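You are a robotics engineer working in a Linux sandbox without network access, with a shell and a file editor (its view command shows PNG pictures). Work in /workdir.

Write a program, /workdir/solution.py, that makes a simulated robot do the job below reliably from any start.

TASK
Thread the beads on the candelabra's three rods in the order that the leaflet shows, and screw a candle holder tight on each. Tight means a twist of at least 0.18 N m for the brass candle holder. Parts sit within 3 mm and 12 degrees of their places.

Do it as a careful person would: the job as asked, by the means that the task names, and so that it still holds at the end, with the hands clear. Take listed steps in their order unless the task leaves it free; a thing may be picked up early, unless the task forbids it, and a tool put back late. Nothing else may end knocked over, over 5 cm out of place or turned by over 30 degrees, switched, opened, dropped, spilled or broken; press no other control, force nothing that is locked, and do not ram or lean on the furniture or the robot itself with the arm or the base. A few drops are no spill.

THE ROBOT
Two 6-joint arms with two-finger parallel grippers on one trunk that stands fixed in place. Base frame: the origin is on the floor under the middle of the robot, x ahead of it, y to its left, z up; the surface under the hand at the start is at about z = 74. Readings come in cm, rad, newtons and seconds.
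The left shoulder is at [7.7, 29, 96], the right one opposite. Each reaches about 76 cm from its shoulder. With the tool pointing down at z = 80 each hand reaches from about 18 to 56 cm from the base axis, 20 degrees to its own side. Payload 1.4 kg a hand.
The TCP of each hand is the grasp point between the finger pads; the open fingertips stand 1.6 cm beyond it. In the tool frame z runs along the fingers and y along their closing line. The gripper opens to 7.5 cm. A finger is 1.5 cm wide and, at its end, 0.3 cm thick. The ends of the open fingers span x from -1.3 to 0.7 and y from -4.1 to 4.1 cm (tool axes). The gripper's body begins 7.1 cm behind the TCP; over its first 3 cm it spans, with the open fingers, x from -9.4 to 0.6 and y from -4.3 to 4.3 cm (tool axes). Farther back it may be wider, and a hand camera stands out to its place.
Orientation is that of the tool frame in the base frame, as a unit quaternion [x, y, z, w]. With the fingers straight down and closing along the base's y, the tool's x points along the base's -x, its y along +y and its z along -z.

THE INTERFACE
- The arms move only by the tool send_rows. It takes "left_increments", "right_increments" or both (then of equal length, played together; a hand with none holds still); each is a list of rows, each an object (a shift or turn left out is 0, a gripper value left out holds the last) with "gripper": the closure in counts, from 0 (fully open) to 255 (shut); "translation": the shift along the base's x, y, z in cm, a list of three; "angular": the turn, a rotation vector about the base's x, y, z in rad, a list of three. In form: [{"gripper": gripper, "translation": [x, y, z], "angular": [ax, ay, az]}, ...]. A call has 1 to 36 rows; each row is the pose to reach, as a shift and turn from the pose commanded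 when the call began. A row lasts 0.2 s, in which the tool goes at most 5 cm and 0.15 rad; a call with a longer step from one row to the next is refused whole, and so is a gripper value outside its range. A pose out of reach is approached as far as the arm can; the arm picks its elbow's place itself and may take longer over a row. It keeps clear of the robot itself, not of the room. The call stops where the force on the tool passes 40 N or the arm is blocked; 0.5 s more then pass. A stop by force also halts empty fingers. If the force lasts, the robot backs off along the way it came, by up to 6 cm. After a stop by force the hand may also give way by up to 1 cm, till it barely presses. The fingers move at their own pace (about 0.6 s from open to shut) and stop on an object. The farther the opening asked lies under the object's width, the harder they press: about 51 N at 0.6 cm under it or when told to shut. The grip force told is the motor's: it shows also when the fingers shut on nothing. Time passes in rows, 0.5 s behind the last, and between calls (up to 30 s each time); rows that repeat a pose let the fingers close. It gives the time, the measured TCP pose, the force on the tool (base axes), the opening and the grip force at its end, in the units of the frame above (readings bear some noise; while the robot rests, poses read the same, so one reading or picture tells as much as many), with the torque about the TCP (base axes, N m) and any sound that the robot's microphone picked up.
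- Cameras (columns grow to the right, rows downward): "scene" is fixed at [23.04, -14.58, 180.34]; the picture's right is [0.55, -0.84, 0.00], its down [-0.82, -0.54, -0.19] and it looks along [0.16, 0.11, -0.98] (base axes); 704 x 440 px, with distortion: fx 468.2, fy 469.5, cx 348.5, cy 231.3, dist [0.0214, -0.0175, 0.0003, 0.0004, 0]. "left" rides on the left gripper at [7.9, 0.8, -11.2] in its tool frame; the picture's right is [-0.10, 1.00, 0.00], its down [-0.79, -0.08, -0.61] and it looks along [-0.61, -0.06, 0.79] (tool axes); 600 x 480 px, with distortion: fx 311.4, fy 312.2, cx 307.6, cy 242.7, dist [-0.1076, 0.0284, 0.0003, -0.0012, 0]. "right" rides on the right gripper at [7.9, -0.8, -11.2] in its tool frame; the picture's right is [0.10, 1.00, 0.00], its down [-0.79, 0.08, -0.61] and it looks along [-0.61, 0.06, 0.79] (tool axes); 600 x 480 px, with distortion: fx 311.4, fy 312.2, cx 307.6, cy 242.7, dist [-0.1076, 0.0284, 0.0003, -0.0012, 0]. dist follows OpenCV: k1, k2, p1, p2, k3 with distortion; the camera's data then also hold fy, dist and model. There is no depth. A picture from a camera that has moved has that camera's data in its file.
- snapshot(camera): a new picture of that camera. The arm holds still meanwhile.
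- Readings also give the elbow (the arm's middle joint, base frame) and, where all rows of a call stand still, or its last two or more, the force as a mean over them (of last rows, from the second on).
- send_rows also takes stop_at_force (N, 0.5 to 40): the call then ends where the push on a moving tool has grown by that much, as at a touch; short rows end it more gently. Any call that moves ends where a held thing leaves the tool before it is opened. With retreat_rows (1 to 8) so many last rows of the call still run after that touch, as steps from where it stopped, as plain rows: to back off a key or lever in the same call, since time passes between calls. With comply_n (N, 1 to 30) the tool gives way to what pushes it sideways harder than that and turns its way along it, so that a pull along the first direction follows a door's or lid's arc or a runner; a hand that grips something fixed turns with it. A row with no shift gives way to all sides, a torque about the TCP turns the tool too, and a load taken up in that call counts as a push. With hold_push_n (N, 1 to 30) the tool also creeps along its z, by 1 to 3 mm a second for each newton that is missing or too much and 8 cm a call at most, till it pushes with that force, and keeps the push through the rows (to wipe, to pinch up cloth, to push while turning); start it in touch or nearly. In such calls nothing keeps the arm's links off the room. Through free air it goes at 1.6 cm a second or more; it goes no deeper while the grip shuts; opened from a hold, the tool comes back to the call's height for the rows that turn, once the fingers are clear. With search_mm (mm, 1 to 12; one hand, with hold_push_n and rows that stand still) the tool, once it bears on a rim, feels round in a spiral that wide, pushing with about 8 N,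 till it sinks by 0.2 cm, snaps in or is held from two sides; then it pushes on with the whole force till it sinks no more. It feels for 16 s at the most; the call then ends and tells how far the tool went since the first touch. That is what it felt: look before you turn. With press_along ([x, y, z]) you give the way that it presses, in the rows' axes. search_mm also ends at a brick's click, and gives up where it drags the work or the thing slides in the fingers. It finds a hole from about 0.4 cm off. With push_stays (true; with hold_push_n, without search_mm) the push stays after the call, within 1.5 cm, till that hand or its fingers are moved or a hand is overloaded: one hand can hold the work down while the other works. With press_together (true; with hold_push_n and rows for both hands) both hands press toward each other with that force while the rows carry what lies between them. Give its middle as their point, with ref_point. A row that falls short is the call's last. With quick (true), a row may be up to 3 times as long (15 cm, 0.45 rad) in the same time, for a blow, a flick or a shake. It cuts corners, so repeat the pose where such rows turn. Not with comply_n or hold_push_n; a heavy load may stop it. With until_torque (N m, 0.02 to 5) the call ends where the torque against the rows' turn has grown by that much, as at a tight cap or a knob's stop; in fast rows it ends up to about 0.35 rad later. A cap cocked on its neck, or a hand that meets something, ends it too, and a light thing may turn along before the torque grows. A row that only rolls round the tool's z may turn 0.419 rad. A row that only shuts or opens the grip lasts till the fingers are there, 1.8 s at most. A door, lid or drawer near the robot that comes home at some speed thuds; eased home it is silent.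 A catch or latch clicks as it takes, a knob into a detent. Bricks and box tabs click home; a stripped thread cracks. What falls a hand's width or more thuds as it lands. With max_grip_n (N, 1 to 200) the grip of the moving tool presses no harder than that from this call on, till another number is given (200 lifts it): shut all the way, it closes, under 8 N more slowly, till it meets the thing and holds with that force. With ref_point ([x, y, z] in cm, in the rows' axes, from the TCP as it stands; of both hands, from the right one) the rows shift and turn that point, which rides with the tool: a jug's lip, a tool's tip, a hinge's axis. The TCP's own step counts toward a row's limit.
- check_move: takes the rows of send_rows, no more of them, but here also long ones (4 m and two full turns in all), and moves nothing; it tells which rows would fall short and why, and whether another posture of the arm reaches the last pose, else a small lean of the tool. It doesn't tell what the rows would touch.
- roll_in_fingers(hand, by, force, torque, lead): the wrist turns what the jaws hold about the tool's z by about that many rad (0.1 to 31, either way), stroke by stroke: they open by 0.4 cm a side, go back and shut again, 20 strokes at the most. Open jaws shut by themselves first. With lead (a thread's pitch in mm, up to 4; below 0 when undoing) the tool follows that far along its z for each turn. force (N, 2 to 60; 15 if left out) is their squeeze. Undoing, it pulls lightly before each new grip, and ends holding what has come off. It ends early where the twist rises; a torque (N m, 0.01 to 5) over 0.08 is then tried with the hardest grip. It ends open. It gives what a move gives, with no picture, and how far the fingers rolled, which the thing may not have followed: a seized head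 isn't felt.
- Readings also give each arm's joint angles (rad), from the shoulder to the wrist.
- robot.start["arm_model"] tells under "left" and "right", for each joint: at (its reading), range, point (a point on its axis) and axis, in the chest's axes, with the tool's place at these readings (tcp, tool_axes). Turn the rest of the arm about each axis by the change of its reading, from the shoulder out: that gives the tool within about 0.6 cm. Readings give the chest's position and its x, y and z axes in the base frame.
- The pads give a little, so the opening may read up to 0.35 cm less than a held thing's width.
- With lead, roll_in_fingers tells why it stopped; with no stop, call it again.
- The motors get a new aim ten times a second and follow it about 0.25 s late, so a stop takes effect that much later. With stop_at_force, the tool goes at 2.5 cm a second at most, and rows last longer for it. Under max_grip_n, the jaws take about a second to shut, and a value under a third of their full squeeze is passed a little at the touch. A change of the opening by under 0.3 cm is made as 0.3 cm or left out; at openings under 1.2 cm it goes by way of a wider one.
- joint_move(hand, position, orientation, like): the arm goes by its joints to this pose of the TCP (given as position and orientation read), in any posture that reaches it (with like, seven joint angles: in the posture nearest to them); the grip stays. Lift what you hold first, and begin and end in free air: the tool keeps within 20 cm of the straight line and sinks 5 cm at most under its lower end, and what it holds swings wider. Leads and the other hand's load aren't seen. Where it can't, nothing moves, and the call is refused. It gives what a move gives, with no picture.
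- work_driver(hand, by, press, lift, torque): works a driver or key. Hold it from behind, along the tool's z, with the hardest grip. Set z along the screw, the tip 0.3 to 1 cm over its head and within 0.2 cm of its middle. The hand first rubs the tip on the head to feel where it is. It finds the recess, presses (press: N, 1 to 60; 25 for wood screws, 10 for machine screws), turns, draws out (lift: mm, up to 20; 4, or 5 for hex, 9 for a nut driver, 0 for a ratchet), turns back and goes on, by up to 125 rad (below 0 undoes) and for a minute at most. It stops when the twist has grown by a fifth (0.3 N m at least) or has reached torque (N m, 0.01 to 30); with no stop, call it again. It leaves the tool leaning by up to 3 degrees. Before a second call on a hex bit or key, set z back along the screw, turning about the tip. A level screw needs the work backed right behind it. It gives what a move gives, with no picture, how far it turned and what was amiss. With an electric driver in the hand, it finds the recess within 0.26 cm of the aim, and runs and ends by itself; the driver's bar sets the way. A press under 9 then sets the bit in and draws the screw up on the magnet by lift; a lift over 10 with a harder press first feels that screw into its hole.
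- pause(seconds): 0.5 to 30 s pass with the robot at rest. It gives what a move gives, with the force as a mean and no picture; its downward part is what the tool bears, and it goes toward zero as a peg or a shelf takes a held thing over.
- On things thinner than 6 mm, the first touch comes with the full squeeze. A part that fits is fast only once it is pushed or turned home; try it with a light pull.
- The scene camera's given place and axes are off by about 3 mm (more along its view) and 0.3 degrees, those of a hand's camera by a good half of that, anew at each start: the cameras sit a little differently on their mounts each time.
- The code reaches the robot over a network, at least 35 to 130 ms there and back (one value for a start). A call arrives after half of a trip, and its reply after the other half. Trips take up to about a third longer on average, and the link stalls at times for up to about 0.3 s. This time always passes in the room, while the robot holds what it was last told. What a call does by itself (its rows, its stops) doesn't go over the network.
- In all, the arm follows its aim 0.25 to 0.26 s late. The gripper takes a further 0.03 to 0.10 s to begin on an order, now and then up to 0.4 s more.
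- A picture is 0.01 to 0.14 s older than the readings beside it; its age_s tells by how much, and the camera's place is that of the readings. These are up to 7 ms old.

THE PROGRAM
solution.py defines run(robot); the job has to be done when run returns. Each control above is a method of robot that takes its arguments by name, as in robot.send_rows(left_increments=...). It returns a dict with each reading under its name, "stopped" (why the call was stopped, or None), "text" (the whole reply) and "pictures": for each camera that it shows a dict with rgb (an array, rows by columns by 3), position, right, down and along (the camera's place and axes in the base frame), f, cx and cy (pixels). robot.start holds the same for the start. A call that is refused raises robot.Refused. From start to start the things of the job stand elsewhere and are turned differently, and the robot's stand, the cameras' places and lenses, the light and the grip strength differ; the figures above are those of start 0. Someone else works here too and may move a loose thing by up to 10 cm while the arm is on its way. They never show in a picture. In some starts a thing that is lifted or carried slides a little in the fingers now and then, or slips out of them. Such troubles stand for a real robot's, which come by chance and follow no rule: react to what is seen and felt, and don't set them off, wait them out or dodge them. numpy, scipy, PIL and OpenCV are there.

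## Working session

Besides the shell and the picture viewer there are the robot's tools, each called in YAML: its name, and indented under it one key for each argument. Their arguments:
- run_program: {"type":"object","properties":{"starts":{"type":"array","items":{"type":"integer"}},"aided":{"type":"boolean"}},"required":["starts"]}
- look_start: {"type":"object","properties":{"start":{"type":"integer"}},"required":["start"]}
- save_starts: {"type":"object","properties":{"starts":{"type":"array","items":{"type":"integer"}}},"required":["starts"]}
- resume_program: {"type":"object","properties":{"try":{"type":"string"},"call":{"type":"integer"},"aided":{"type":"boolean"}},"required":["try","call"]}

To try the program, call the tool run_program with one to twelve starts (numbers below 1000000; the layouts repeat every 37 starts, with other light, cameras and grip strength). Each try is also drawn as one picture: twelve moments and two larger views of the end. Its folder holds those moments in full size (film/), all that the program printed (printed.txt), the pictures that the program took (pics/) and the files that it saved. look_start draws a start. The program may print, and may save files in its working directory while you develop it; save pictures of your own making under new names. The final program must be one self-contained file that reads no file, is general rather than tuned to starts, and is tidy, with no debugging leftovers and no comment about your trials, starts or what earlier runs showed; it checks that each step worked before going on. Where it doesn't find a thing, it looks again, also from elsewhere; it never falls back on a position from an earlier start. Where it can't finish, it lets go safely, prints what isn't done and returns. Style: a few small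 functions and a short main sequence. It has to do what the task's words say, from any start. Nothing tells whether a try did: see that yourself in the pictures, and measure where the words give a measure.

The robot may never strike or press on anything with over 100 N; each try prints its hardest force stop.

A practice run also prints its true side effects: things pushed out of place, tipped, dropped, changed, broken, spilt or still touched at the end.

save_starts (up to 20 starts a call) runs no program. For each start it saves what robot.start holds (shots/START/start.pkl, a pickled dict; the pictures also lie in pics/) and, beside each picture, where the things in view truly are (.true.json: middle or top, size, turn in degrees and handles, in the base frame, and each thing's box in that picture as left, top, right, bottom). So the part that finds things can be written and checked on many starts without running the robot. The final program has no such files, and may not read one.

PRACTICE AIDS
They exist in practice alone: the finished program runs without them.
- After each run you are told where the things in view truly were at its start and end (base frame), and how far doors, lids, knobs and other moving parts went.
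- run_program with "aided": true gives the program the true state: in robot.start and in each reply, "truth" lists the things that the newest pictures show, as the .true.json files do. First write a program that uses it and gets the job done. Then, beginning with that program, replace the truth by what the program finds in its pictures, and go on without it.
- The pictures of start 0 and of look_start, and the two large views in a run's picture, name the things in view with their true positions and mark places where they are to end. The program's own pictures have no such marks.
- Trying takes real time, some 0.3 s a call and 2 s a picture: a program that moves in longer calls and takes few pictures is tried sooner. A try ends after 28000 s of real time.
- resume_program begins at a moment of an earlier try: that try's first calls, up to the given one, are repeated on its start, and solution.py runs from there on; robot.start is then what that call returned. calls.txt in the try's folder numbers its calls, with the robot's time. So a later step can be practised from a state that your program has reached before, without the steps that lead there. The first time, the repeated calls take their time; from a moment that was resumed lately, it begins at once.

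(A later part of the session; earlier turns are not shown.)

```bash
cd /workdir/dev; wc -l src/*.py; cat src/h_job.py src/z_main.py
```

```text
  227 src/a_core.py
   99 src/b_view.py
  173 src/c_parts.py
  168 src/d_fit.py
  129 src/d_scene.py
  131 src/e_arm.py
  139 src/f_world.py
  138 src/g_plan.py
  282 src/h_job.py
   15 src/z_main.py
 1501 total


# ---------------------------------------------------------------- taking, threading and screwing

NUDGES = [0, 0.28, -0.28, 0.55, -0.55]  # along the line of sight, where the camera judges a place worst
PITCH = 0.1
SNUG, TIGHT = 0.12, 0.25  # N m


def level_axes(held):
    """For each of the HEADINGS, the tool's axes with which a held part stands upright."""
    axis = upward(held.kind, held.axis)
    R = tool(0, lean_for(axis))
    return about(2, HEADINGS) @ axes_along(R @ axis).T @ R


def best_stroke(costs):
    """Cost, index of the first heading and angle of the best clockwise stroke, from the costs of the HEADINGS."""
    costs = stroke_costs(costs)
    size, *others, middle = cheapest(costs)
    return costs.min(), (*others, (middle + size + 2) % len(HEADINGS)), 2 * (size + 2) * (HEADINGS[1] - HEADINGS[0])


def arc(begin, end, step):
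    return np.linspace(begin, end, int(abs(end - begin) / step) + 2)[1:]


class Job(Planner):
    def reach_for(self, arm, part, R, handle, but=None):
        """Bring the open fingers round a part, steering by pictures. Gives the TCP's place."""
        p = self.grips(arm, part, R, handle, but)[0]
        self.attempt, offset = (p, R), p - part.p
        self.travel(arm, arm.joints(p + 5 * way_out(R), R), part.kind.width + 1.6)
        part.cov, hidden = np.zeros((6, 6)), behind_trunk(arm, p, R)
        for distance, doubt in ((1.8, 0.4), (0, 0.2), (0, 0.15)):
            part.doubt(doubt * np.array([1, 1, 0.25]), 0.01 if part.upright else 0.06)
            if not hidden and not part.fit(arm.view(), 0.4, int(45 * doubt)) and distance:
                raise Trouble(f"a {part.kind.name} is not where it was seen")
            arm.settle(part.p + offset + distance * way_out(R), R, tries=1 if distance else 3)
        if norm(arm.pose[0] - part.p - offset) > 0.45:
            raise Trouble(f"the fingers did not get round a {part.kind.name}")
        return part.p + offset

    def pick(self, arm, part, R, handle):
        self.suspect = part
        self.reach_for(arm, part, R, handle)
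        p, axes = arm.pose
        arm.grip(0)
        if arm.opening < 0.8 or (part.upright or handle == CUP) and abs(arm.opening + 0.15 - part.kind.width) > 0.3:
            raise Trouble(f"the fingers missed a {part.kind.name}")
        self.parts.remove(part)
        arm.held, self.suspect = part.moved(-p @ axes, axes.T), None
        arm.held.doubt(0.35, 0)
        arm.go([arm.joints(p + 5 * way_out(R), R)], 1.5)
        self.check_hold(arm, arm.view())

    def check_hold(self, arm, view):
        """See how the held part sits now, as it may slide in the fingers."""
        if arm.opening < 0.8:
            raise Trouble(f"a {arm.held.kind.name} has slipped out of the fingers")
        arm.held.doubt(0.15, 0.01)
        arm.held.centre_in_fingers()
        arm.held.fit(view.in_hand(), 0.45, 16)

    def put_down(self, arm, relays):
        """Set the held part down on a free spot, as nearly upright as the arm can."""
        held, (spots, costs) = arm.held, relays
        lean = lean_for(held.axis)
        spot, row, column = cheapest(costs[arm] + tilt_cost(held.kind, lean)[:, None])
        R = GRID[row, column]
        if held.kind.tilt(R @ held.axis) < 12 * DEG:
            R = level_axes(held)[column]
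        balls = arm.balls(arm.opening + 1.2)[:-1]
        height = max(held.kind.reach(-R[2] @ held.axis) - R[2] @ held.p, (balls[:, 3] - balls[:, :3] @ R[2]).max())
        p = spots[spot] - R @ held.p * [1, 1, 0] + height * UP
        self.attempt = p, R
        self.travel(arm, arm.joints(p + 4 * way_out(R), R))
        self.check_hold(arm, arm.view())
        arm.slide(p + 0.6 * UP, R)
        arm.feel_down(p, R, -0.1)
        self.suspect = arm.held.moved(*arm.pose)
        self.parts.append(self.suspect)
        self.release(arm)
        arm.slide(p + 5 * way_out(R), R)
        self.inspect(self.suspect)

    def release(self, arm):
        arm.held = None
        arm.grip(arm.opening + 1.3)

    def look_at_stand(self, arm):
        """Refit the candelabra, and the part that is held, to a new picture."""
        view, hiding = arm.view(), []
        if arm.held:
            self.check_hold(arm, view)
            hiding = arm.held.moved(*arm.pose).outlines(view)
        self.stand.doubt(0.12, 0.003)
        if not self.stand.fit(view, 0.55, 14, hiding):
            self.lost = True
            raise Trouble("the candelabra is not where it was seen")
        return view

    def look_from_near(self, arm, target, q, skip=0):
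        postures = self.viewpoints(arm, [target])
        if len(postures):
            self.travel(arm, postures[np.argsort(norm(postures - q))[min(skip, len(postures) - 1)]])
        return self.look_at_stand(arm)

    def on_tip(self, arm, rod, R):
        return self.stand.tip(rod) - arm.held.kind.bottom * UP - R @ arm.held.p

    def enter(self, arm, rod, R, enough, depth):
        """Set the held part over a rod's tip and let it sink on, trying nearby places if it does not."""
        self.attempt = self.on_tip(arm, rod, R), R
        self.stand.rest()
        self.look_from_near(arm, self.stand.tip(rod) - 5.5 * UP, arm.linkage.joints(*self.attempt))
        self.travel(arm, arm.joints(self.on_tip(arm, rod, R) + 1.5 * UP, R))
        for nudge in NUDGES:
            for _ in range(2):
                self.look_at_stand(arm)
                p = self.on_tip(arm, rod, R) - nudge * unit(R[:, 0] * [1, 1, 0])
                arm.settle(p + 0.5 * UP, R)
            if arm.feel_down(p, R, depth) > enough:
                self.look_at_stand(arm)
                if norm((arm.pose[0] - self.on_tip(arm, rod, arm.pose[1]))[:2]) < 0.5:
                    return
            arm.go([arm.joints(np.r_[arm.pose[0][:2], p[2] + 1], R)], 1)
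        raise Trouble(f"a {arm.held.kind.name} would not go on its rod")

    def thread(self, arm, rod, R):
        """Thread the held bead, take it down the rod as far as the hand can follow, and let it go."""
        self.enter(arm, rod, R, 0.7, 1.0)
        top, p = self.on_tip(arm, rod, R)[2], arm.pose[0]
        way = p - np.arange(0, p[2] - top + self.stand.TIPS[rod, 2] - self.stand.filled(rod) - 0.25, 0.1)[:, None] * UP
        q, balls = arm.linkage.joints(way, R), hand_balls(arm.hand, arm.opening + 1.3)
        free = (self.things(arm, rod).gap(q, balls) > 0.7) & (self.things(arm).gap(q, balls[PAST_FINGERS]) > 0.7)
        arm.slide(np.vstack([p, way[np.cumprod(free) > 0]])[-1], R, 0.5)
        self.release(arm)
        arm.slide(np.r_[p[:2], top + 1], R, 1.0)
        self.back_off(arm)

    def start_holder(self, arm, rod, R, stroke):
        """Set the held candle holder on a rod's thread and give it a first turn."""
        self.enter(arm, rod, R, 0.18, 0.45)
        p, R = arm.pose
        arm.swing(p + R @ arm.held.p, p, R, arc(0, -stroke, 0.08), 3)
        arm.go([arm.q])
        self.release(arm)
        arm.slide(arm.pose[0] + 4 * way_out(arm.pose[1]), arm.pose[1])

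    def is_on(self, arm, kind, rod):
        """Look whether a part has come to lie on top of a rod's stack, and if so note it."""
        self.stand.add(rod, kind)
        for skip in (0, 40, 120):
            view = self.look_from_near(arm, self.stand.topmost(rod).p, arm.q, skip)
            if self.stand.topmost(rod).fit(view, 0.5, 5, self.stand.others(view, rod)):
                return True
        self.stand.keep(rod, -1)
        return False

    def advance(self, kind, rod):
        """Take a part, unless one is held, and put it on the rod or on a spot on the way."""
        arm, relays = next((arm for arm in self.arms if arm.held), None), None
        if not arm:
            (_, arm, part, R, handle), relays = self.choose(kind, rod)
            if part not in self.inspected and (not part.upright or behind_trunk(arm, part.p, R)):
                return self.inspect(part)
            self.pick(arm, part, R, handle)
        R = level_axes(arm.held)
        costs = self.rod_costs(arm, kind, rod, R, arm.held.p)[1]
        cost, heading, stroke = best_stroke(costs) if kind is HOLDER else (costs.min(), costs.argmin(), 0)
        if relays or cost > 12:
            return self.put_down(arm, relays or self.relay_costs(kind, self.onward_costs(kind, rod)))
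        if kind is HOLDER:
            self.start_holder(arm, rod, R[heading], stroke)
        else:
            self.thread(arm, rod, R[heading])
        if not self.is_on(arm, kind, rod):
            raise Trouble(f"the {kind.name} is not seen on its rod")

    def twist(self, arm, pivot, p, R, angles, push, torque):
        """Grip a candle holder, turn it until it resists with a torque, and let go. Tells if it did, and the angle."""
        arm.grip(0)
        if abs(arm.opening + 0.15 - HOLDER.width) > 0.3:
            raise Trouble("the fingers missed the candle holder")
        if push:
            arm.swing(pivot, p, R, [0, 0], push)
        resisted = arm.swing(pivot, p, R, angles, push, until_torque=torque)
        turned = wrap(bearing(R[:, 1]) - bearing(arm.pose[1][:, 1]))
        if push and not resisted:
            arm.swing(pivot, p, R, [-turned])
        arm.grip(3.8)
        return resisted, turned

    def tighten(self, rod):
        """Screw a candle holder down, and twist it until it gives no more while the hand presses the candelabra down."""
        holder = self.stand.topmost(rod)
        liking = 3 * (LEANS[:, None] - 25 * DEG) ** 2
        (cost, start, stroke), arm = min(((best_stroke(self.grips(arm, holder, GRID, CUP, rod)[1] + liking), arm)
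                                          for arm in self.arms), key=lambda found: found[0][0])
        if cost == np.inf:
            raise Trouble("no arm can turn the candle holder")
        R = GRID[start]
        p, snug, push, total = self.reach_for(arm, holder, R, CUP, rod), False, 7, 0
        for _ in range(int(45 / stroke) + 6):
            if snug:
                snug, turned = self.twist(arm, holder.p, p, R, arc(0, -0.5, 0.03), push, TIGHT)
                if snug and turned < 0.13:
                    return arm.slide(arm.pose[0] + 4 * way_out(arm.pose[1]), arm.pose[1])
                if not snug:
                    self.look_at_stand(arm)
                    push = 13
            else:
                snug, turned = self.twist(arm, holder.p, p, R, arc(0, -stroke, 0.14 if total < 18 else 0.08), 0, SNUG)
            p, total = p - turned / (2 * np.pi) * PITCH * UP, total + turned
            arm.swing(holder.p, p, R, arc(-turned, 0, 0.14))
            arm.settle(p, R, 0.15, 2)
        raise Trouble("a candle holder does not get tight")

    def back_off(self, arm):
        """Go straight up until the hand is clear of the things, or as high as the arm reaches."""
        if arm.opening < 0.8 or arm.squeeze > 5 and not arm.held:
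            self.release(arm)
        p, R = arm.pose
        q = arm.linkage.joints(p + np.arange(0, 15, 0.5)[:, None] * UP, R)
        gaps = np.minimum(self.obstacles(arm).gap(q, arm.balls()), 2.0)
        if gaps.argmax():
            arm.go(q[1:gaps.argmax() + 1])

    def recover(self, kind, rod):
        """After a trouble: get clear, and find out anew where things are."""
        self.failures, self.attempt = self.failures + [self.attempt] * bool(self.attempt), None
        for arm in self.arms:
            self.back_off(arm)
        if self.lost:
            self.survey()
        if self.suspect:
            self.inspect(self.suspect)
        nearer = min(self.arms, key=lambda arm: norm(arm.linkage.shoulder - self.stand.tip(rod)))
        if self.missing(kind) > 0 and not self.is_on(nearer, kind, rod):
            self.survey()

    def put_on(self, kind, rod):
        """Put a part on a rod, and screw it tight if it is a candle holder, recovering from troubles on the way."""
        stack, trouble, self.failures = self.stand.stacks[rod], None, []
        before = len(stack)
        for _ in range(16):
            try:
                if trouble:
                    self.stand.keep(rod, before)
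                    self.recover(kind, rod)
                    trouble = None
                if len(stack) == before:
                    self.advance(kind, rod)
                if len(stack) > before:
                    return kind is HOLDER and self.tighten(rod)
            except Trouble as error:
                trouble = error
        raise trouble or Trouble(f"could not bring a {kind.name} to its rod")

    def take_stock(self):
        """Survey the table, and again if something has not been found."""
        for tries_left in (2, 1, 0):
            try:
                self.survey()
                if tries_left < 2 or not any(self.missing(kind) > 0 for kind in KINDS):
                    return
            except Trouble:
                if not tries_left:
                    raise

    def clear_away(self):
        """Set down what is still held, and take both hands away from the work."""
        for arm in self.arms:
            with contextlib.suppress(Trouble):
                self.back_off(arm)
                if arm.held:
                    self.put_down(arm, self.relay_costs(arm.held.kind, self.onward_costs(arm.held.kind, MIDDLE)))
        for arm in 2 * self.arms:
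            with contextlib.suppress(Trouble):
                self.back_off(arm)
                self.park(arm)


def run(robot):
    job, to_do = Job(robot), list(STEPS)
    try:
        job.take_stock()
        while to_do:
            job.put_on(*to_do[0])
            to_do.pop(0)
    except Trouble as trouble:
        print(f"Stopped because {trouble}. Not done:")
        for kind, rod in to_do:
            print(f"  {kind.name} on the {('left', 'middle', 'right')[rod]} rod")
    finally:
        job.clear_away()
```

```bash
cd /workdir/dev; cat src/e_arm.py src/f_world.py
```

```text
# ---------------------------------------------------------------- driving an arm

class Arm:
    """One arm, driven by its true joint angles.

    Its errors are six joint offsets, the TCP's shift in a plain posture, the shoulder's tilt and the
    camera's shift on its mount.
    """

    def __init__(self, robot, hand):
        self.robot, self.hand, self.wood, self.held = robot, hand, None, None
        self.linkage = Linkage([6.0, 30.0 * SIDE[hand], 96.0])
        self.parked = self.linkage.joints(np.array([24, 30.0 * SIDE[hand], 99]), tool(0, 0.2))
        self.set_errors(USUAL_ERRORS[0])
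        self.read(robot.start)
        self.aim = self.reading

    def set_errors(self, errors):
        self.errors, self.shift = errors, np.zeros(3)
        self.shift = errors[6:9] + self.linkage.pose(PLAIN_POSTURE)[0] - self.linkage.pose(self.corrected(PLAIN_POSTURE))[0]

    @property
    def q(self):
        return self.corrected(self.reading)

    @property
    def pose(self):
        return self.linkage.pose(self.q)

    def corrected(self, reading):
        """The true joint angles at a reading. Near full stretch the joints make only a part of the tilt and shift."""
        q = reading + self.errors[:6] + sag(reading + self.errors[:6])
        (p, R), tilt = self.linkage.pose(q), self.errors[9:12] / 1000
        nearby = p + np.cross(tilt, p - self.linkage.shoulder) + self.shift / 1000, rotation(tilt) @ R
        change = 1000 * (self.linkage.joints(*nearby) - q)
        return q + change / np.maximum(abs(change).max(-1, keepdims=True) / 0.14, 1)

    def reading_at(self, q):
        reading = np.array(q)
        for _ in range(10):
            reading += 0.8 * (q - self.corrected(reading))
        return reading

    @property
    def mount(self):
        place, turn = CAMERA_MOUNT[self.hand]
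        return place + self.errors[12:], rotation(turn)

    def camera(self, q):
        (p, R), (place, axes) = self.linkage.pose(q), self.mount
        return p + apply(R, place), R @ axes

    def tip_lines(self):
        place, axes = self.mount
        return unit(FINGERTIPS - place) @ axes

    def read(self, reply):
        R = Rotation.from_quat(reply[self.hand + "_orientation"]).as_matrix()
        self.reading = self.linkage.joints(np.array(reply[self.hand + "_position"]), R)
        self.opening, self.squeeze = reply[self.hand + "_gripper_width"], reply[self.hand + "_grasp_force"]
        self.reply = reply

    def view(self):
        return View(self, self.robot.snapshot(camera=self.hand)["pictures"][self.hand])

    def send(self, postures, opening=None, **options):
        """Command true postures, one to a row. Tells whether a torque stop ended the move."""
        aims = self.reading_at(postures)
        for begin in range(0, len(aims), 36):
            batch = aims[begin:begin + 36]
            (p0, R0), (p, R) = self.linkage.pose(self.aim), self.linkage.pose(batch)
            rows = [{"translation": shift.tolist(), "angular": turn.tolist()}
                    for shift, turn in zip(p - p0, Rotation.from_matrix(R @ R0.T).as_rotvec())]
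            if opening is not None:
                rows[0]["gripper"] = int(round(255 * (1 - np.clip(opening / 7.5, 0, 1))))
            try:
                self.read(self.robot.send_rows(**{self.hand + "_increments": rows}, **options))
            except self.robot.Refused as refusal:
                raise Trouble(f"a move of the {self.hand} arm was refused: {refusal}") from None
            stopped = self.reply["stopped"] or next((key for key in self.reply if "out of reach" in key), None)
            self.aim = self.reading if stopped else batch[-1]
            if stopped and "until_torque" in options and "torque" in stopped:
                return True
            if stopped:
                raise Trouble(f"the {self.hand} arm stopped: {stopped}")
        return False

    def go(self, stops, step=3.5, **options):
        stops = [self.corrected(self.aim)] + list(stops)
        self.send(np.vstack([postures_between(a, b, step) for a, b in zip(stops, stops[1:])]), **options)

    def joints(self, p, R):
        q = self.linkage.joints(p, R)
        if joint_room(q).min() < -0.08:
            raise Trouble(f"a pose is out of the {self.hand} arm's reach")
        return q

    def slide(self, p, R, step=1.5):
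        """Go straight to a pose; the command keeps the lead that friction and load now ask of it."""
        start = self.pose[0]
        way = self.joints(np.linspace(start, p, int(norm(p - start) / 2) + 2)[1:], R)
        self.go(way + self.corrected(self.aim) - self.q, step)

    def settle(self, p, R, within=0.12, tries=4):
        for _ in range(tries):
            if norm(self.pose[0] - p) > within:
                self.slide(p, R)

    def feel_down(self, p, R, depth):
        """Sink in short steps to a depth under p, or until the tool presses lightly. Tells how deep it got."""
        for _ in range(int((self.pose[0][2] - p[2] + depth + 1.8) / 0.3)):
            if p[2] - self.pose[0][2] < depth:
                self.slide(np.r_[p[:2], self.pose[0][2] - 0.3], R)
        return p[2] - self.pose[0][2]

    def swing(self, pivot, p, R, angles, push=0.0, **options):
        """Turn a pose about the upright through a pivot, one angle to a row, pushing down with a force."""
        turns = about(2, angles)
        q = self.joints(pivot + apply(turns, p - pivot), turns @ R)
        levers = (self.linkage.pose(q[:, None] + 1e-4 * np.eye(6))[0] - self.linkage.pose(q[:, None])[0])[..., 2] / 1e-4
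        return self.send(q - push * levers / JOINT_STIFFNESS, **options)

    def grip(self, opening):
        self.send([self.corrected(self.aim)] * (1 if opening else 2), opening)

    def balls(self, opening=None):
        """The hand as balls, with the part that it holds."""
        balls = hand_balls(self.hand, opening or self.opening)
        return np.vstack([balls, [*self.held.p, self.held.kind.bulk]]) if self.held else balls


# ---------------------------------------------------------------- the workplace and how it is surveyed

LOOKOUTS = [(28, 100, 5, 0.1, 0.4), (34, 100, 32, 0, -0.1), (36, 102, 28, -0.45, 0.05),
            (26, 99, 5, -0.45, -0.85), (32, 99, 8, -0.9, -0.5), (38, 100, 35, -0.85, -0.65)]  # reach, z, lean, yaw, heading
TRUNK = box([4.15, 0, 82.5], [12.65, 43.7, 3.6])


class Workplace:
    """The arms, and all that they have seen."""

    def __init__(self, robot):
        self.arms = [Arm(robot, hand) for hand in SIDE]
        self.board, self.stand, self.parts = None, Stand(), []
        self.random = np.random.default_rng(0)
        self.failures, self.attempt, self.suspect, self.inspected, self.lost = [], None, None, [], False

    def things(self, arm, but=None):
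        """What an arm keeps clear of, apart from the table, the board and one part or rod."""
        other = self.arms[1 - self.arms.index(arm)]
        centres, radii = other.linkage.balls(other.parked, hand_balls(other.hand, 7.5)[::4])
        balls = [*np.c_[centres[0], radii + 5], *[(*arm.linkage.shoulder[:2], z, 6.5) for z in (88, 93, 98)]]
        balls += [(*part.p, part.kind.bulk) for part in self.parts if part is not but]
        if not self.board:
            return Obstacles(arm.linkage, [TRUNK], balls)
        rods = [rod for rod in range(3) if rod != but]
        return Obstacles(arm.linkage, [TRUNK] + self.board.furniture + self.stand.boxes(rods), balls + self.stand.balls(rods))

    def ground(self, arm, balls=()):
        return Obstacles(arm.linkage, self.board.ground if self.board else [], balls)

    def obstacles(self, arm):
        things = self.things(arm)
        things.boxes += self.ground(arm).boxes
        return things

    def travel(self, arm, q, opening=None):
        """Take an arm to a posture by a free way, with the other arm parked."""
        for other in self.arms:
            if other is not arm:
                self.park(other)
        self.move(arm, q, opening)

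    def move(self, arm, q, opening=None):
        balls = arm.balls(max(arm.opening, opening or 0))
        arm.go(route(arm.q, q, self.obstacles(arm), balls, 2.5), opening=opening)

    def park(self, arm):
        if norm(arm.q - arm.parked) > 0.1:
            self.move(arm, arm.parked)

    def pictures(self, arm, postures):
        """A picture from each posture, taken in a handy order."""
        views, postures = [], list(postures)
        while postures:
            self.travel(arm, postures.pop(norm(postures - arm.q).argmin()), None if arm.held else 7.5)
            views.append(arm.view())
        return views

    def overview(self, arm):
        reach, z, lean, yaw, heading = np.transpose(LOOKOUTS) * [[1], [1], [DEG], [SIDE[arm.hand]], [SIDE[arm.hand]]]
        p = arm.linkage.shoulder * [1, 1, 0] + np.c_[reach * np.cos(yaw), reach * np.sin(yaw), z]
        return self.pictures(arm, arm.linkage.joints(p, tool(heading, lean)))

    def viewpoints(self, arm, targets, count=1500):
        """Free postures from which the camera has a clear view of one of the targets."""
        targets = np.array(targets)[self.random.integers(len(targets), size=count)]
        R = tool(bearing(targets - arm.linkage.shoulder) + self.random.uniform(-1.2, 1.2, count),
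                 self.random.uniform(-25, 45, count) * DEG)
        place, axes = arm.mount
        sight = apply(R, axes @ unit([0, -0.42, 1])) * self.random.uniform(17, 28, (count, 1))
        q = arm.linkage.joints(targets - sight - apply(R, place), R)
        obstacles = self.obstacles(arm)
        hidden = obstacles.distance(targets - sight * np.linspace(0.17, 0.6, 9)[:, None, None]).min(0) < 0.5
        return q[(obstacles.gap(q, arm.balls(7.5)) > 3) & (joint_room(q) > 0.1) & (q[:, 2] > 0.6) & ~hidden]

    def close_views(self, arm, postures, count):
        """Pictures from some of the postures, as unlike each other as can be."""
        chosen = list(postures[:1])
        while 0 < len(chosen) < min(count, len(postures)):
            chosen.append(postures[cdist(postures, chosen).min(1).argmax()])
        return self.pictures(arm, chosen)

    def loose_parts(self, seen):
        parts = []
        for group, place in seen.groups(0.02, 2):
            kind, level = seen.kind_of(group), self.board.level(place)
            lies_free = abs(place[2] - level - kind.top) < 1.1 and self.board.outside(place) < 22 and self.stand.outside(place) > 0
            often = len(group) > 3 or 3 * len(group) > sum(view.shows(place) for view in seen.views)
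            if lies_free and often and all(norm(place - part.p) > kind.radius + part.kind.radius for part in parts):
                part, agreement = examine(seen, group, place, level)
                parts += [part] * int(agreement > 0.4)
        return parts

    def survey(self):
        """Find everything. The first survey also calibrates the arms."""
        views = [view for arm in sorted(self.arms, key=lambda arm: -norm(arm.q - arm.parked)) for view in self.overview(arm)]
        first = not self.board
        if first:
            for arm in self.arms:
                arm.wood = wood_tint([view for view in views if view.arm is arm])
            calibrate(self.arms, Sightings(views), (0.15, 0.1, 0.06, 0.03, 0.02))
        board = self.board or Board(views)
        self.stand.find(views, board)
        self.board = board
        self.note(self.loose_parts(Sightings(views)))
        targets = [part.p for part in self.parts] + [self.stand.p + self.stand.R @ [x, y, 0] for x in (-6, 6) for y in (-13, 13)]
        targets += list(board.middle + (self.random.uniform(-1, 1, (0 if first else 40, 3)) * [24, 50, 0] + MAT * UP) @ board.axes.T)
        for arm in sorted(self.arms, key=lambda arm: -norm(arm.q - arm.parked)):
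            views += self.close_views(arm, self.viewpoints(arm, targets), 10 if first else 6)
        seen = Sightings(views)
        if first:
            calibrate(self.arms, seen, (0.03, 0.02, 0.012), board)
        self.stand.find(views, board)
        self.note(self.loose_parts(seen))
        self.lost = False

    def missing(self, kind):
        known = [part.kind for part in self.parts + [arm.held for arm in self.arms if arm.held]]
        known += [placed for stack in self.stand.stacks for placed, _ in stack]
        return [needed for needed, _ in STEPS].count(kind) - known.count(kind)

    def note(self, found):
        """Note the parts just seen, and keep earlier ones unless these take their place or make up their number."""
        earlier, self.parts = self.parts, list(found)
        for old in earlier:
            if self.missing(old.kind) > 0 and all(norm(new.p - old.p) > 1.8 for new in found):
                self.parts.append(old)

    def inspect(self, part):
        """Look from several sides at where a part should be, and note what lies there."""
        arm, postures = max(((arm, self.viewpoints(arm, [part.p])) for arm in self.arms), key=lambda found: len(found[1]))
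        found = self.loose_parts(Sightings(self.close_views(arm, postures, 4)))
        kept = [old for old in self.parts if old is not part]
        found = [new for new in found if norm(new.p - part.p) < 4 or all(norm(new.p - old.p) > 1.8 for old in kept)]
        self.inspected += [new for new in found if norm(new.p - part.p) < 4]
        self.parts = found + [old for old in kept if all(norm(new.p - old.p) > 1.8 for new in found)]
        self.suspect = None
```

```bash
cd /workdir/dev; cat src/c_parts.py src/d_fit.py
```

```text
# ---------------------------------------------------------------- the parts and their outlines

def ball_profile(radius, half):
    angles = np.linspace(-1, 1, 13) * np.arcsin(half / radius)
    return np.c_[radius * np.cos(angles), radius * np.sin(angles)]


def turned(profile):
    """Points on a convex solid, from the (radius, height) pairs of its side."""
    r, h = np.transpose(profile)[..., None]
    around = np.linspace(0, 2 * np.pi, 48, endpoint=False)
    return np.stack([r * np.cos(around), r * np.sin(around), h + 0 * around], -1).reshape(-1, 3)


class Kind:
    """A sort of part: its colour, its convex pieces round the z axis, and its size in pictures."""

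    def __init__(self, name, colour, size, *profiles):
        self.name, self.colour, self.size = name, colour, size
        self.pieces = [turned(profile) for profile in profiles]
        self.points = np.vstack(self.pieces)
        self.bottom, self.top = self.points[:, 2].min(), self.points[:, 2].max()
        self.radius, self.width = self.points[:, 0].max(), 2 * self.pieces[-1][:, 0].max()
        self.side = np.vstack(profiles)
        self.bulk = norm(self.side).max()

    def reach(self, cosine):
        """How far the part reaches in a direction at this cosine to its axis."""
        cosine = np.asarray(cosine)[..., None]
        return (self.side[:, 0] * np.sqrt(np.maximum(1 - cosine ** 2, 0)) + self.side[:, 1] * cosine).max(-1)

    def tilt(self, axis):
        """How far an axis is from upright; either end of a bead may be up."""
        return np.arccos(np.clip(axis[..., 2] if self is HOLDER else abs(axis[..., 2]), -1, 1))


BARREL = np.linspace(-1, 1, 9)
TEAL = Kind("teal bead", "teal", 1.6, ball_profile(1.6, 1.5))
PEARL = Kind("pearl", "pale", 1.17, ball_profile(1.2, 1.07))
PURPLE = Kind("purple bead", "purple", 1.1, np.c_[1.0 - 0.32 * BARREL ** 2, 1.3 * BARREL])
PINK = Kind("pink bead", "pink", 1.22, [(0.75, -0.9), (1.3, -0.33), (1.3, 0.33), (0.75, 0.9)])
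GOLD = Kind("gold spacer", "gold", 0.92, [(0.8, -0.55), (0.95, -0.4), (0.95, 0.4), (0.8, 0.55)])
HOLDER = Kind("candle holder", "gold", 2.1, [(1.02, -2.0), (1.02, -0.85)],
              [(1.02, -0.85), (2.0, -0.5), (2.0, -0.35)], [(1.3, -0.4), (1.3, 1.8)])
KINDS = [TEAL, PEARL, PURPLE, PINK, GOLD, HOLDER]
LEFT, MIDDLE, RIGHT = range(3)
LEAFLET = [(GOLD, [LEFT, MIDDLE, RIGHT]), (TEAL, [LEFT, RIGHT]), (PURPLE, [MIDDLE]),
           (PINK, [LEFT, RIGHT]), (PEARL, [LEFT, MIDDLE, RIGHT]), (TEAL, [MIDDLE]),
           (PURPLE, [LEFT, RIGHT]), (PEARL, [MIDDLE]), (PINK, [MIDDLE]), (GOLD, [MIDDLE]),
           (HOLDER, [LEFT, RIGHT, MIDDLE])]
STEPS = [(kind, rod) for kind, rods in LEAFLET for rod in rods]
TABLE, MAT, MARBLE = 74.0, 75.1, 77.1
COMPASS = about(2, np.linspace(0, 2 * np.pi, 16, endpoint=False))[:, :, 0]
AXES = np.vstack([UP] + [apply(about(2, np.linspace(0, 2 * np.pi, int(50 * np.sin(tilt)) + 1, endpoint=False)), about(1, tilt) @ UP)
                         for tilt in np.linspace(0, np.pi, 25)[1:]])


def patches(like):
    mask = cv2.morphologyEx(np.uint8(like > 127), cv2.MORPH_CLOSE, np.ones((3, 3)))
    return cv2.findContours(cv2.morphologyEx(mask, cv2.MORPH_OPEN, np.ones((3, 3))), cv2.RETR_EXTERNAL, cv2.CHAIN_APPROX_SIMPLE)[0]


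def blobs(view):
    """Patches that may be parts: kind, direction in the camera's axes, angular radius and reach all round."""
    found = []
    for colour in sorted({kind.colour for kind in KINDS}):
        for contour in patches(view.like(colour)):
            hull = cv2.convexHull(contour)[:, 0]
            area = cv2.contourArea(hull)
            if not 25 < area < 20000 or cv2.contourArea(contour) < 0.6 * area or (hull < 2).any() or (hull > [597, 400]).any():
                continue
            lines = view.sight_lines(hull + 0.5 * unit(hull - hull.mean(0)))
            axes = axes_along(unit(lines.mean(0)))
            flat = np.float32((lines @ axes)[:, :2] / (lines @ axes)[:, 2:])
            m, (_, sides, _) = cv2.moments(1000 * flat), cv2.minAreaRect(flat)
            middle = np.array([m["m10"], m["m01"]]) / m["m00"] / 1000
            line, reach = axes @ unit([*middle, 1]), ((flat - middle) @ COMPASS[:, :2].T).max(0)
            radius, drop = np.sqrt(m["m00"] / np.pi) / 1000, -(view.R @ line)[2]
            if drop > 0.1 and max(sides) < 2.1 * min(sides):
                size = radius * (view.p[2] - MAT - 0.8) / drop
                found += [(kind, line, radius, reach) for kind in KINDS if kind.colour == colour and 0.68 < size / kind.size < 1.35]
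    return found


class Sightings:
    """The blobs of several pictures, and the things that they belong to."""

    def __init__(self, views):
        self.views = views
        rows = [(i, KINDS.index(kind), *blob) for i, view in enumerate(views) for kind, *blob in blobs(view)]
        if not rows:
            raise Trouble("saw no parts")
        self.view, self.kind, self.line, self.radius, self.reach = map(np.array, zip(*rows))

    def rays(self):
        eyes, axes = np.array([v.p for v in self.views]), np.array([v.R for v in self.views])
        return eyes[self.view], apply(axes[self.view], self.line)

    def groups(self, slack, least):
        """Sets of blobs, one from a picture at most, whose rays meet within an angle of slack, and where."""
        eyes, rays = self.rays()
        heights = np.arange(TABLE + 0.5, MARBLE + 2, 20 * slack)
        seeds = np.vstack([eyes + rays * ((z - eyes[:, 2]) / rays[:, 2])[:, None] for z in heights])
        source, distances = np.tile(np.arange(len(rays)), len(heights)), cdist(seeds, eyes)
        cosines = (seeds @ rays.T - (eyes * rays).sum(1)) / distances
        size = self.radius * distances / np.array([k.size for k in KINDS])[self.kind]
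        votes = np.clip(1 - 2 * (1 - cosines) / slack ** 2, 0, 1)
        votes *= (self.kind[source, None] == self.kind) & (abs(np.log(size)) < 0.3 + 2 * slack)
        groups = []
        while votes.any():
            best = votes[votes.sum(1).argmax()].copy()
            members = [max(np.flatnonzero(self.view == i), key=best.__getitem__) for i in np.unique(self.view[best > 0])]
            votes[:, members] = votes[np.isin(source, members)] = 0
            if len(members) >= least:
                groups.append((np.array(members), meeting_points(eyes[members], rays[members], np.zeros(len(members), int))[0]))
        return groups

    def kind_of(self, group):
        return KINDS[self.kind[group[0]]]

    def shape_match(self, blob, place):
        """For each of the AXES: how well the part's outline fits a blob, and where its middle then is."""
        view, kind = self.views[self.view[blob]], KINDS[self.kind[blob]]
        axes, distance = view.R @ axes_along(self.line[blob]), norm(place - view.p)
        excess = self.reach[blob] * distance - kind.reach(AXES @ axes @ COMPASS.T)
        shift = excess @ COMPASS / 8
        rest = excess - shift @ COMPASS.T - 0.7 * excess.mean(1, keepdims=True)
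        return -np.log((rest ** 2).mean(1) + 0.04 ** 2), view.p + (shift + distance * UP) @ axes.T


def meeting_points(eyes, rays, group, height=76.0, pull=1e-6):
    """Where the rays of each group come closest, drawn slightly toward a height."""
    across = (np.eye(3) - rays[:, :, None] * rays[:, None]) * (rays[:, 2] / (eyes[:, 2] - TABLE))[:, None, None] ** 2
    A, b = np.zeros((group.max() + 1, 3, 3)) + np.diag(pull * UP), np.zeros((group.max() + 1, 3)) + height * pull * UP
    np.add.at(A, group, across)
    np.add.at(b, group, apply(across, eyes))
    return np.linalg.solve(A, b[..., None])[..., 0]


def calibrate(arms, seen, slacks, board=None):
    """Fit the arms' errors so that the rays to each bead meet, at the height at which it lies."""
    usual, spread = np.tile(USUAL_ERRORS, 2)
    errors = np.concatenate([arm.errors for arm in arms])
    readings = np.array([view.reading for view in seen.views])[seen.view]
    owner = np.array([arms.index(view.arm) for view in seen.views])[seen.view]
    tips = [fingertips([view for view in seen.views if view.arm is arm]) for arm in arms]

    def misses(x, rows, group, heights, leeway, noise):
        eyes, rays = np.zeros((2, len(rows), 3))
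        for i, arm in enumerate(arms):
            arm.set_errors(x.reshape(2, -1)[i])
            own = owner[rows] == i
            eyes[own], axes = arm.camera(arm.corrected(readings[rows[own]]))
            rays[own] = apply(axes, seen.line[rows[own]])
        points = meeting_points(eyes, rays, group)
        r = np.r_[(unit(points[group] - eyes) - rays).ravel() / noise, (points[:, 2] - heights) / leeway,
                  np.ravel([arm.tip_lines() - seen_at for arm, seen_at in zip(arms, tips)]) / 0.001]
        return np.r_[np.sign(r) * np.sqrt(2 * np.log1p(r ** 2 / 2)), (x - usual) / spread]

    for slack in slacks:
        found = [(g, p) for g, p in seen.groups(slack, 3) if seen.kind_of(g) not in (PEARL, HOLDER) and abs(p[2] - 76) < 2 + 20 * slack]
        if len(found) < 6:
            raise Trouble("saw too few beads to calibrate the arms")
        groups, points = zip(*found)
        heights = np.array([seen.kind_of(g).top for g in groups]) + (board.level(np.array(points)) if board else MAT - 0.2)
        terms = (np.concatenate(groups), np.repeat(np.arange(len(groups)), [len(g) for g in groups]),
                 heights, 0.1 if board else 0.6, max(slack / 5, 0.0025))
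        errors = least_squares(misses, errors, x_scale=spread, max_nfev=12, args=terms).x
        misses(errors, *terms)
        for view in seen.views:
            view.place()


# ---------------------------------------------------------------- fitting outlines to pictures

class Outline:
    """The rim of a convex piece as a camera sees it."""

    def __init__(self, view, points, colour):
        self.eye, self.colour = view.p, colour
        self.axes = axes_along(unit(points.mean(0) - view.p))
        hull = cv2.convexHull(np.float32(self.flat(points)), returnPoints=False)[:, 0]
        corners = points[np.r_[hull, hull[0]]]
        self.corners = self.flat(corners)
        lengths = np.r_[0, np.cumsum(norm(np.diff(self.corners, axis=0)))]
        stations = np.arange(1, lengths[-1], 2.5)
        self.points, ahead = (np.transpose([np.interp(s, lengths, c) for c in corners.T]) for s in (stations, stations + 0.5))
        self.normals = unit(view.project(ahead) - view.project(self.points)) @ [[0, -1], [1, 0]]

    def flat(self, points):
        local = (points - self.eye) @ self.axes
        return 310 * local[:, :2] / np.maximum(local[:, 2:], 0.01)

    def covers(self, points, margin=2.0):
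        normals = unit(np.diff(self.corners, axis=0)) @ [[0, -1], [1, 0]]
        return (self.flat(points) @ normals.T - (self.corners[:-1] * normals).sum(1)).max(1) < margin


def edge_profiles(view, colour, pixels, normals, reach):
    """In half-pixel steps along each normal: the picture's slope, and its clearness as that colour's rim."""
    places = pixels[:, None] + np.arange(-reach - 2.5, reach + 2.6, 0.5)[:, None] * normals[:, None]
    slope = norm(gaussian_filter1d(sample(view.rgb, places), 1.4, axis=1, order=1))[:, 5:-5] / np.exp(view.arm.wood[1])
    like = sample(view.like(colour), places) / 255
    return slope, slope / 0.025 * np.clip(0.3 + like[:, :-10] - 0.7 * like[:, 10:], 0.03, 1)


def nearest_edges(slope, clearness):
    """The offset in pixels of the likeliest edge in each profile, and how clear it is: 0 to 1."""
    before, at, after = slope[:, :-2], slope[:, 1:-1], slope[:, 2:]
    steps = (np.arange(at.shape[1]) - at.shape[1] // 2) / 2
    clearness = clearness[:, 1:-1] * (at >= before) * (at > after)
    best = np.arange(len(at)), (np.sqrt(clearness) * (1.6 - abs(steps) / steps[-1])).argmax(1)
    offsets = steps + np.clip(0.25 * (after - before) / np.maximum(2 * at - before - after, 1e-6), -0.25, 0.25)
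    return offsets[best], np.minimum(clearness[best], 1)


def common_shift(normals, clearness):
    """The shift in the picture that puts most of an outline on edges, as offsets along its normals."""
    reach = clearness.shape[1] // 4
    shifts = np.mgrid[-reach:reach + 1, -reach:reach + 1].reshape(2, -1).T
    offsets = shifts[norm(shifts) <= reach] @ normals.T
    votes = np.sqrt(np.minimum(clearness, 3))[np.arange(len(normals)), np.int32(2 * (offsets + reach) + 0.5)].sum(1)
    return offsets[(votes * (1 - 0.15 * (offsets ** 2).max(1) / reach ** 2)).argmax()], np.ones(len(normals))


class Body:
    """Convex pieces, as (points, colour), at a pose p, R with the covariance of its shift and turn."""

    def __init__(self, pieces, p, R, spread):
        self.pieces, self.p, self.R = pieces, np.array(p, float), R
        self.cov = np.diag(np.square(spread))

    def doubt(self, shift, turn):
        """Allow for a further shift and turn of unknown direction."""
        self.cov = self.cov + np.diag(np.r_[shift * np.ones(3), turn * np.ones(3)] ** 2)

    def outlines(self, view):
        return [Outline(view, self.p + points @ self.R.T, colour) for points, colour in self.pieces]

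    def rim(self, view, reach, hiding):
        """Points and normals of the outline in plain sight, and the edge profiles across them."""
        outlines, found = self.outlines(view), []
        for outline in outlines:
            free = view.shows(outline.points)
            for other in outlines + list(hiding):
                if other is not outline and other.colour != "marble":
                    free &= ~other.covers(outline.points)
            if free.any():
                points, normals = outline.points[free], outline.normals[free]
                found.append((points, normals, *edge_profiles(view, outline.colour, view.project(points), normals, reach)))
        return [np.concatenate(column) for column in zip(*found)]

    def fit(self, view, least, search=12, hiding=()):
        """Take the pose that a picture shows, and tell what share of the outline then lies on clear edges.

        Under the least share the pose stays as it was, and the answer is 0.
        """
        near, far = copy.copy(self), copy.copy(self)
        best, share = near, near.draw_to_edges(view, 4, hiding)
        if share < 0.8:
            best, share = max((best, share), (far, far.draw_to_edges(view, search, hiding) - 0.05), key=itemgetter(1))
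        if share < least:
            return 0.0
        self.p, self.R, self.cov = best.p, best.R, best.cov
        return share

    def draw_to_edges(self, view, search, hiding):
        before, moved = np.linalg.inv(self.cov), np.zeros(6)
        for stage, reach in enumerate((search, 5, 3, 2.5)):
            found = self.rim(view, reach, hiding)
            if not found or len(found[0]) < 10:
                return 0.0
            points, normals, slope, clearness = found
            offsets, clearness = nearest_edges(slope, clearness) if stage else common_shift(normals, clearness)
            pull = ((view.project(points + 0.01 * np.eye(3)[:, None]) - view.project(points)) * normals).sum(-1).T / 0.01
            J, step = np.c_[pull, np.cross(points - self.p, pull)], np.zeros(6)
            for width in np.geomspace(reach, reach / 3, 5):
                weights = clearness / (1 + ((offsets - J @ step) / width) ** 2) ** 2
                knowledge = before + J.T * weights @ J
                step = np.linalg.solve(knowledge, J.T @ (weights * offsets) - before @ moved)
            moved += step
            self.p, self.R = self.p + step[:3], rotation(step[3:]) @ self.R
        self.cov = np.linalg.inv(knowledge)
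        return np.mean(clearness * (abs(offsets - J @ step) < 1))


class Part(Body):
    def __init__(self, kind, p, axis):
        super().__init__([(piece, kind.colour) for piece in kind.pieces], p, axes_along(axis), [0.25] * 3 + [0.04] * 3)
        self.kind = kind

    @property
    def axis(self):
        return self.R[:, 2]

    @property
    def upright(self):
        return self.kind.tilt(self.axis) < 14 * DEG

    def moved(self, p, R):
        """The part in other axes, or carried to another pose."""
        part, turn = copy.copy(self), np.kron(np.eye(2), R)
        part.p, part.R, part.cov = p + R @ self.p, R @ self.R, turn @ self.cov @ turn.T
        return part

    def centre_in_fingers(self):
        """In the tool's axes: the pads hold a part midway between them, and square to them."""
        if abs(self.axis[1]) < 0.7 and self.kind not in (TEAL, PEARL):
            self.R = axes_along(unit(self.axis * [1, 0, 1]))
        free = np.array([1, 0, 1, 1, 1, 1])
        self.p, self.cov = self.p * free[:3], self.cov * np.outer(free, free) + np.diag(1 - free) * 0.03 ** 2

    def hole_contrast(self, view):
        """For each of the AXES: how much darker the picture is where a bead's hole would be than round it."""
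        facing = AXES @ unit(view.p - self.p)
        ends = AXES * np.sign(facing)[:, None]
        rings = apply(axes_along(ends)[:, None], np.vstack([0.2 * COMPASS[::2], 0.56 * COMPASS[::2]]))
        levels = np.log(sample(view.rgb, view.project((self.p + self.kind.top * ends)[:, None] + rings)).sum(-1) + 20)
        contrast = np.percentile(levels[:, 8:], 25, axis=1) - levels[:, :8].mean(1)
        return np.clip(contrast, -0.3, 0.7) * (abs(facing) > 0.25) * (self.kind is not HOLDER)


def examine(seen, group, place, level):
    """The part that a group of blobs shows, and how well its outline agrees with the pictures."""
    kind = seen.kind_of(group)
    group = sorted(group, key=lambda blob: norm(seen.views[seen.view[blob]].p - place))[:6]
    views = [seen.views[i] for i in seen.view[group]]
    eyes = np.array([view.p for view in views])
    weights = 1 / np.maximum(norm(eyes - place), 20)
    matches, middles = map(np.array, zip(*[seen.shape_match(blob, place) for blob in group]))
    best = (weights @ matches).argmax()
    guesses = [Part(kind, middle, AXES[best]) for middle in middles[:, best]]
    agreement = np.median([guess.draw_to_edges(view, 7, ()) for guess, view in zip(guesses, views)])
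    axis = AXES[(weights @ (matches + [3 * guess.hole_contrast(view) for guess, view in zip(guesses, views)])).argmax()]
    axis = UP if kind.tilt(axis) < 19 * DEG else axis
    rays = unit([guess.p for guess in guesses] - eyes)
    place = meeting_points(eyes, rays, np.zeros(len(rays), int), level + kind.reach(-axis[2]), 2e-3)[0]
    place[2] = level + kind.reach(-axis[2])
    return Part(kind, place, axis), agreement
```

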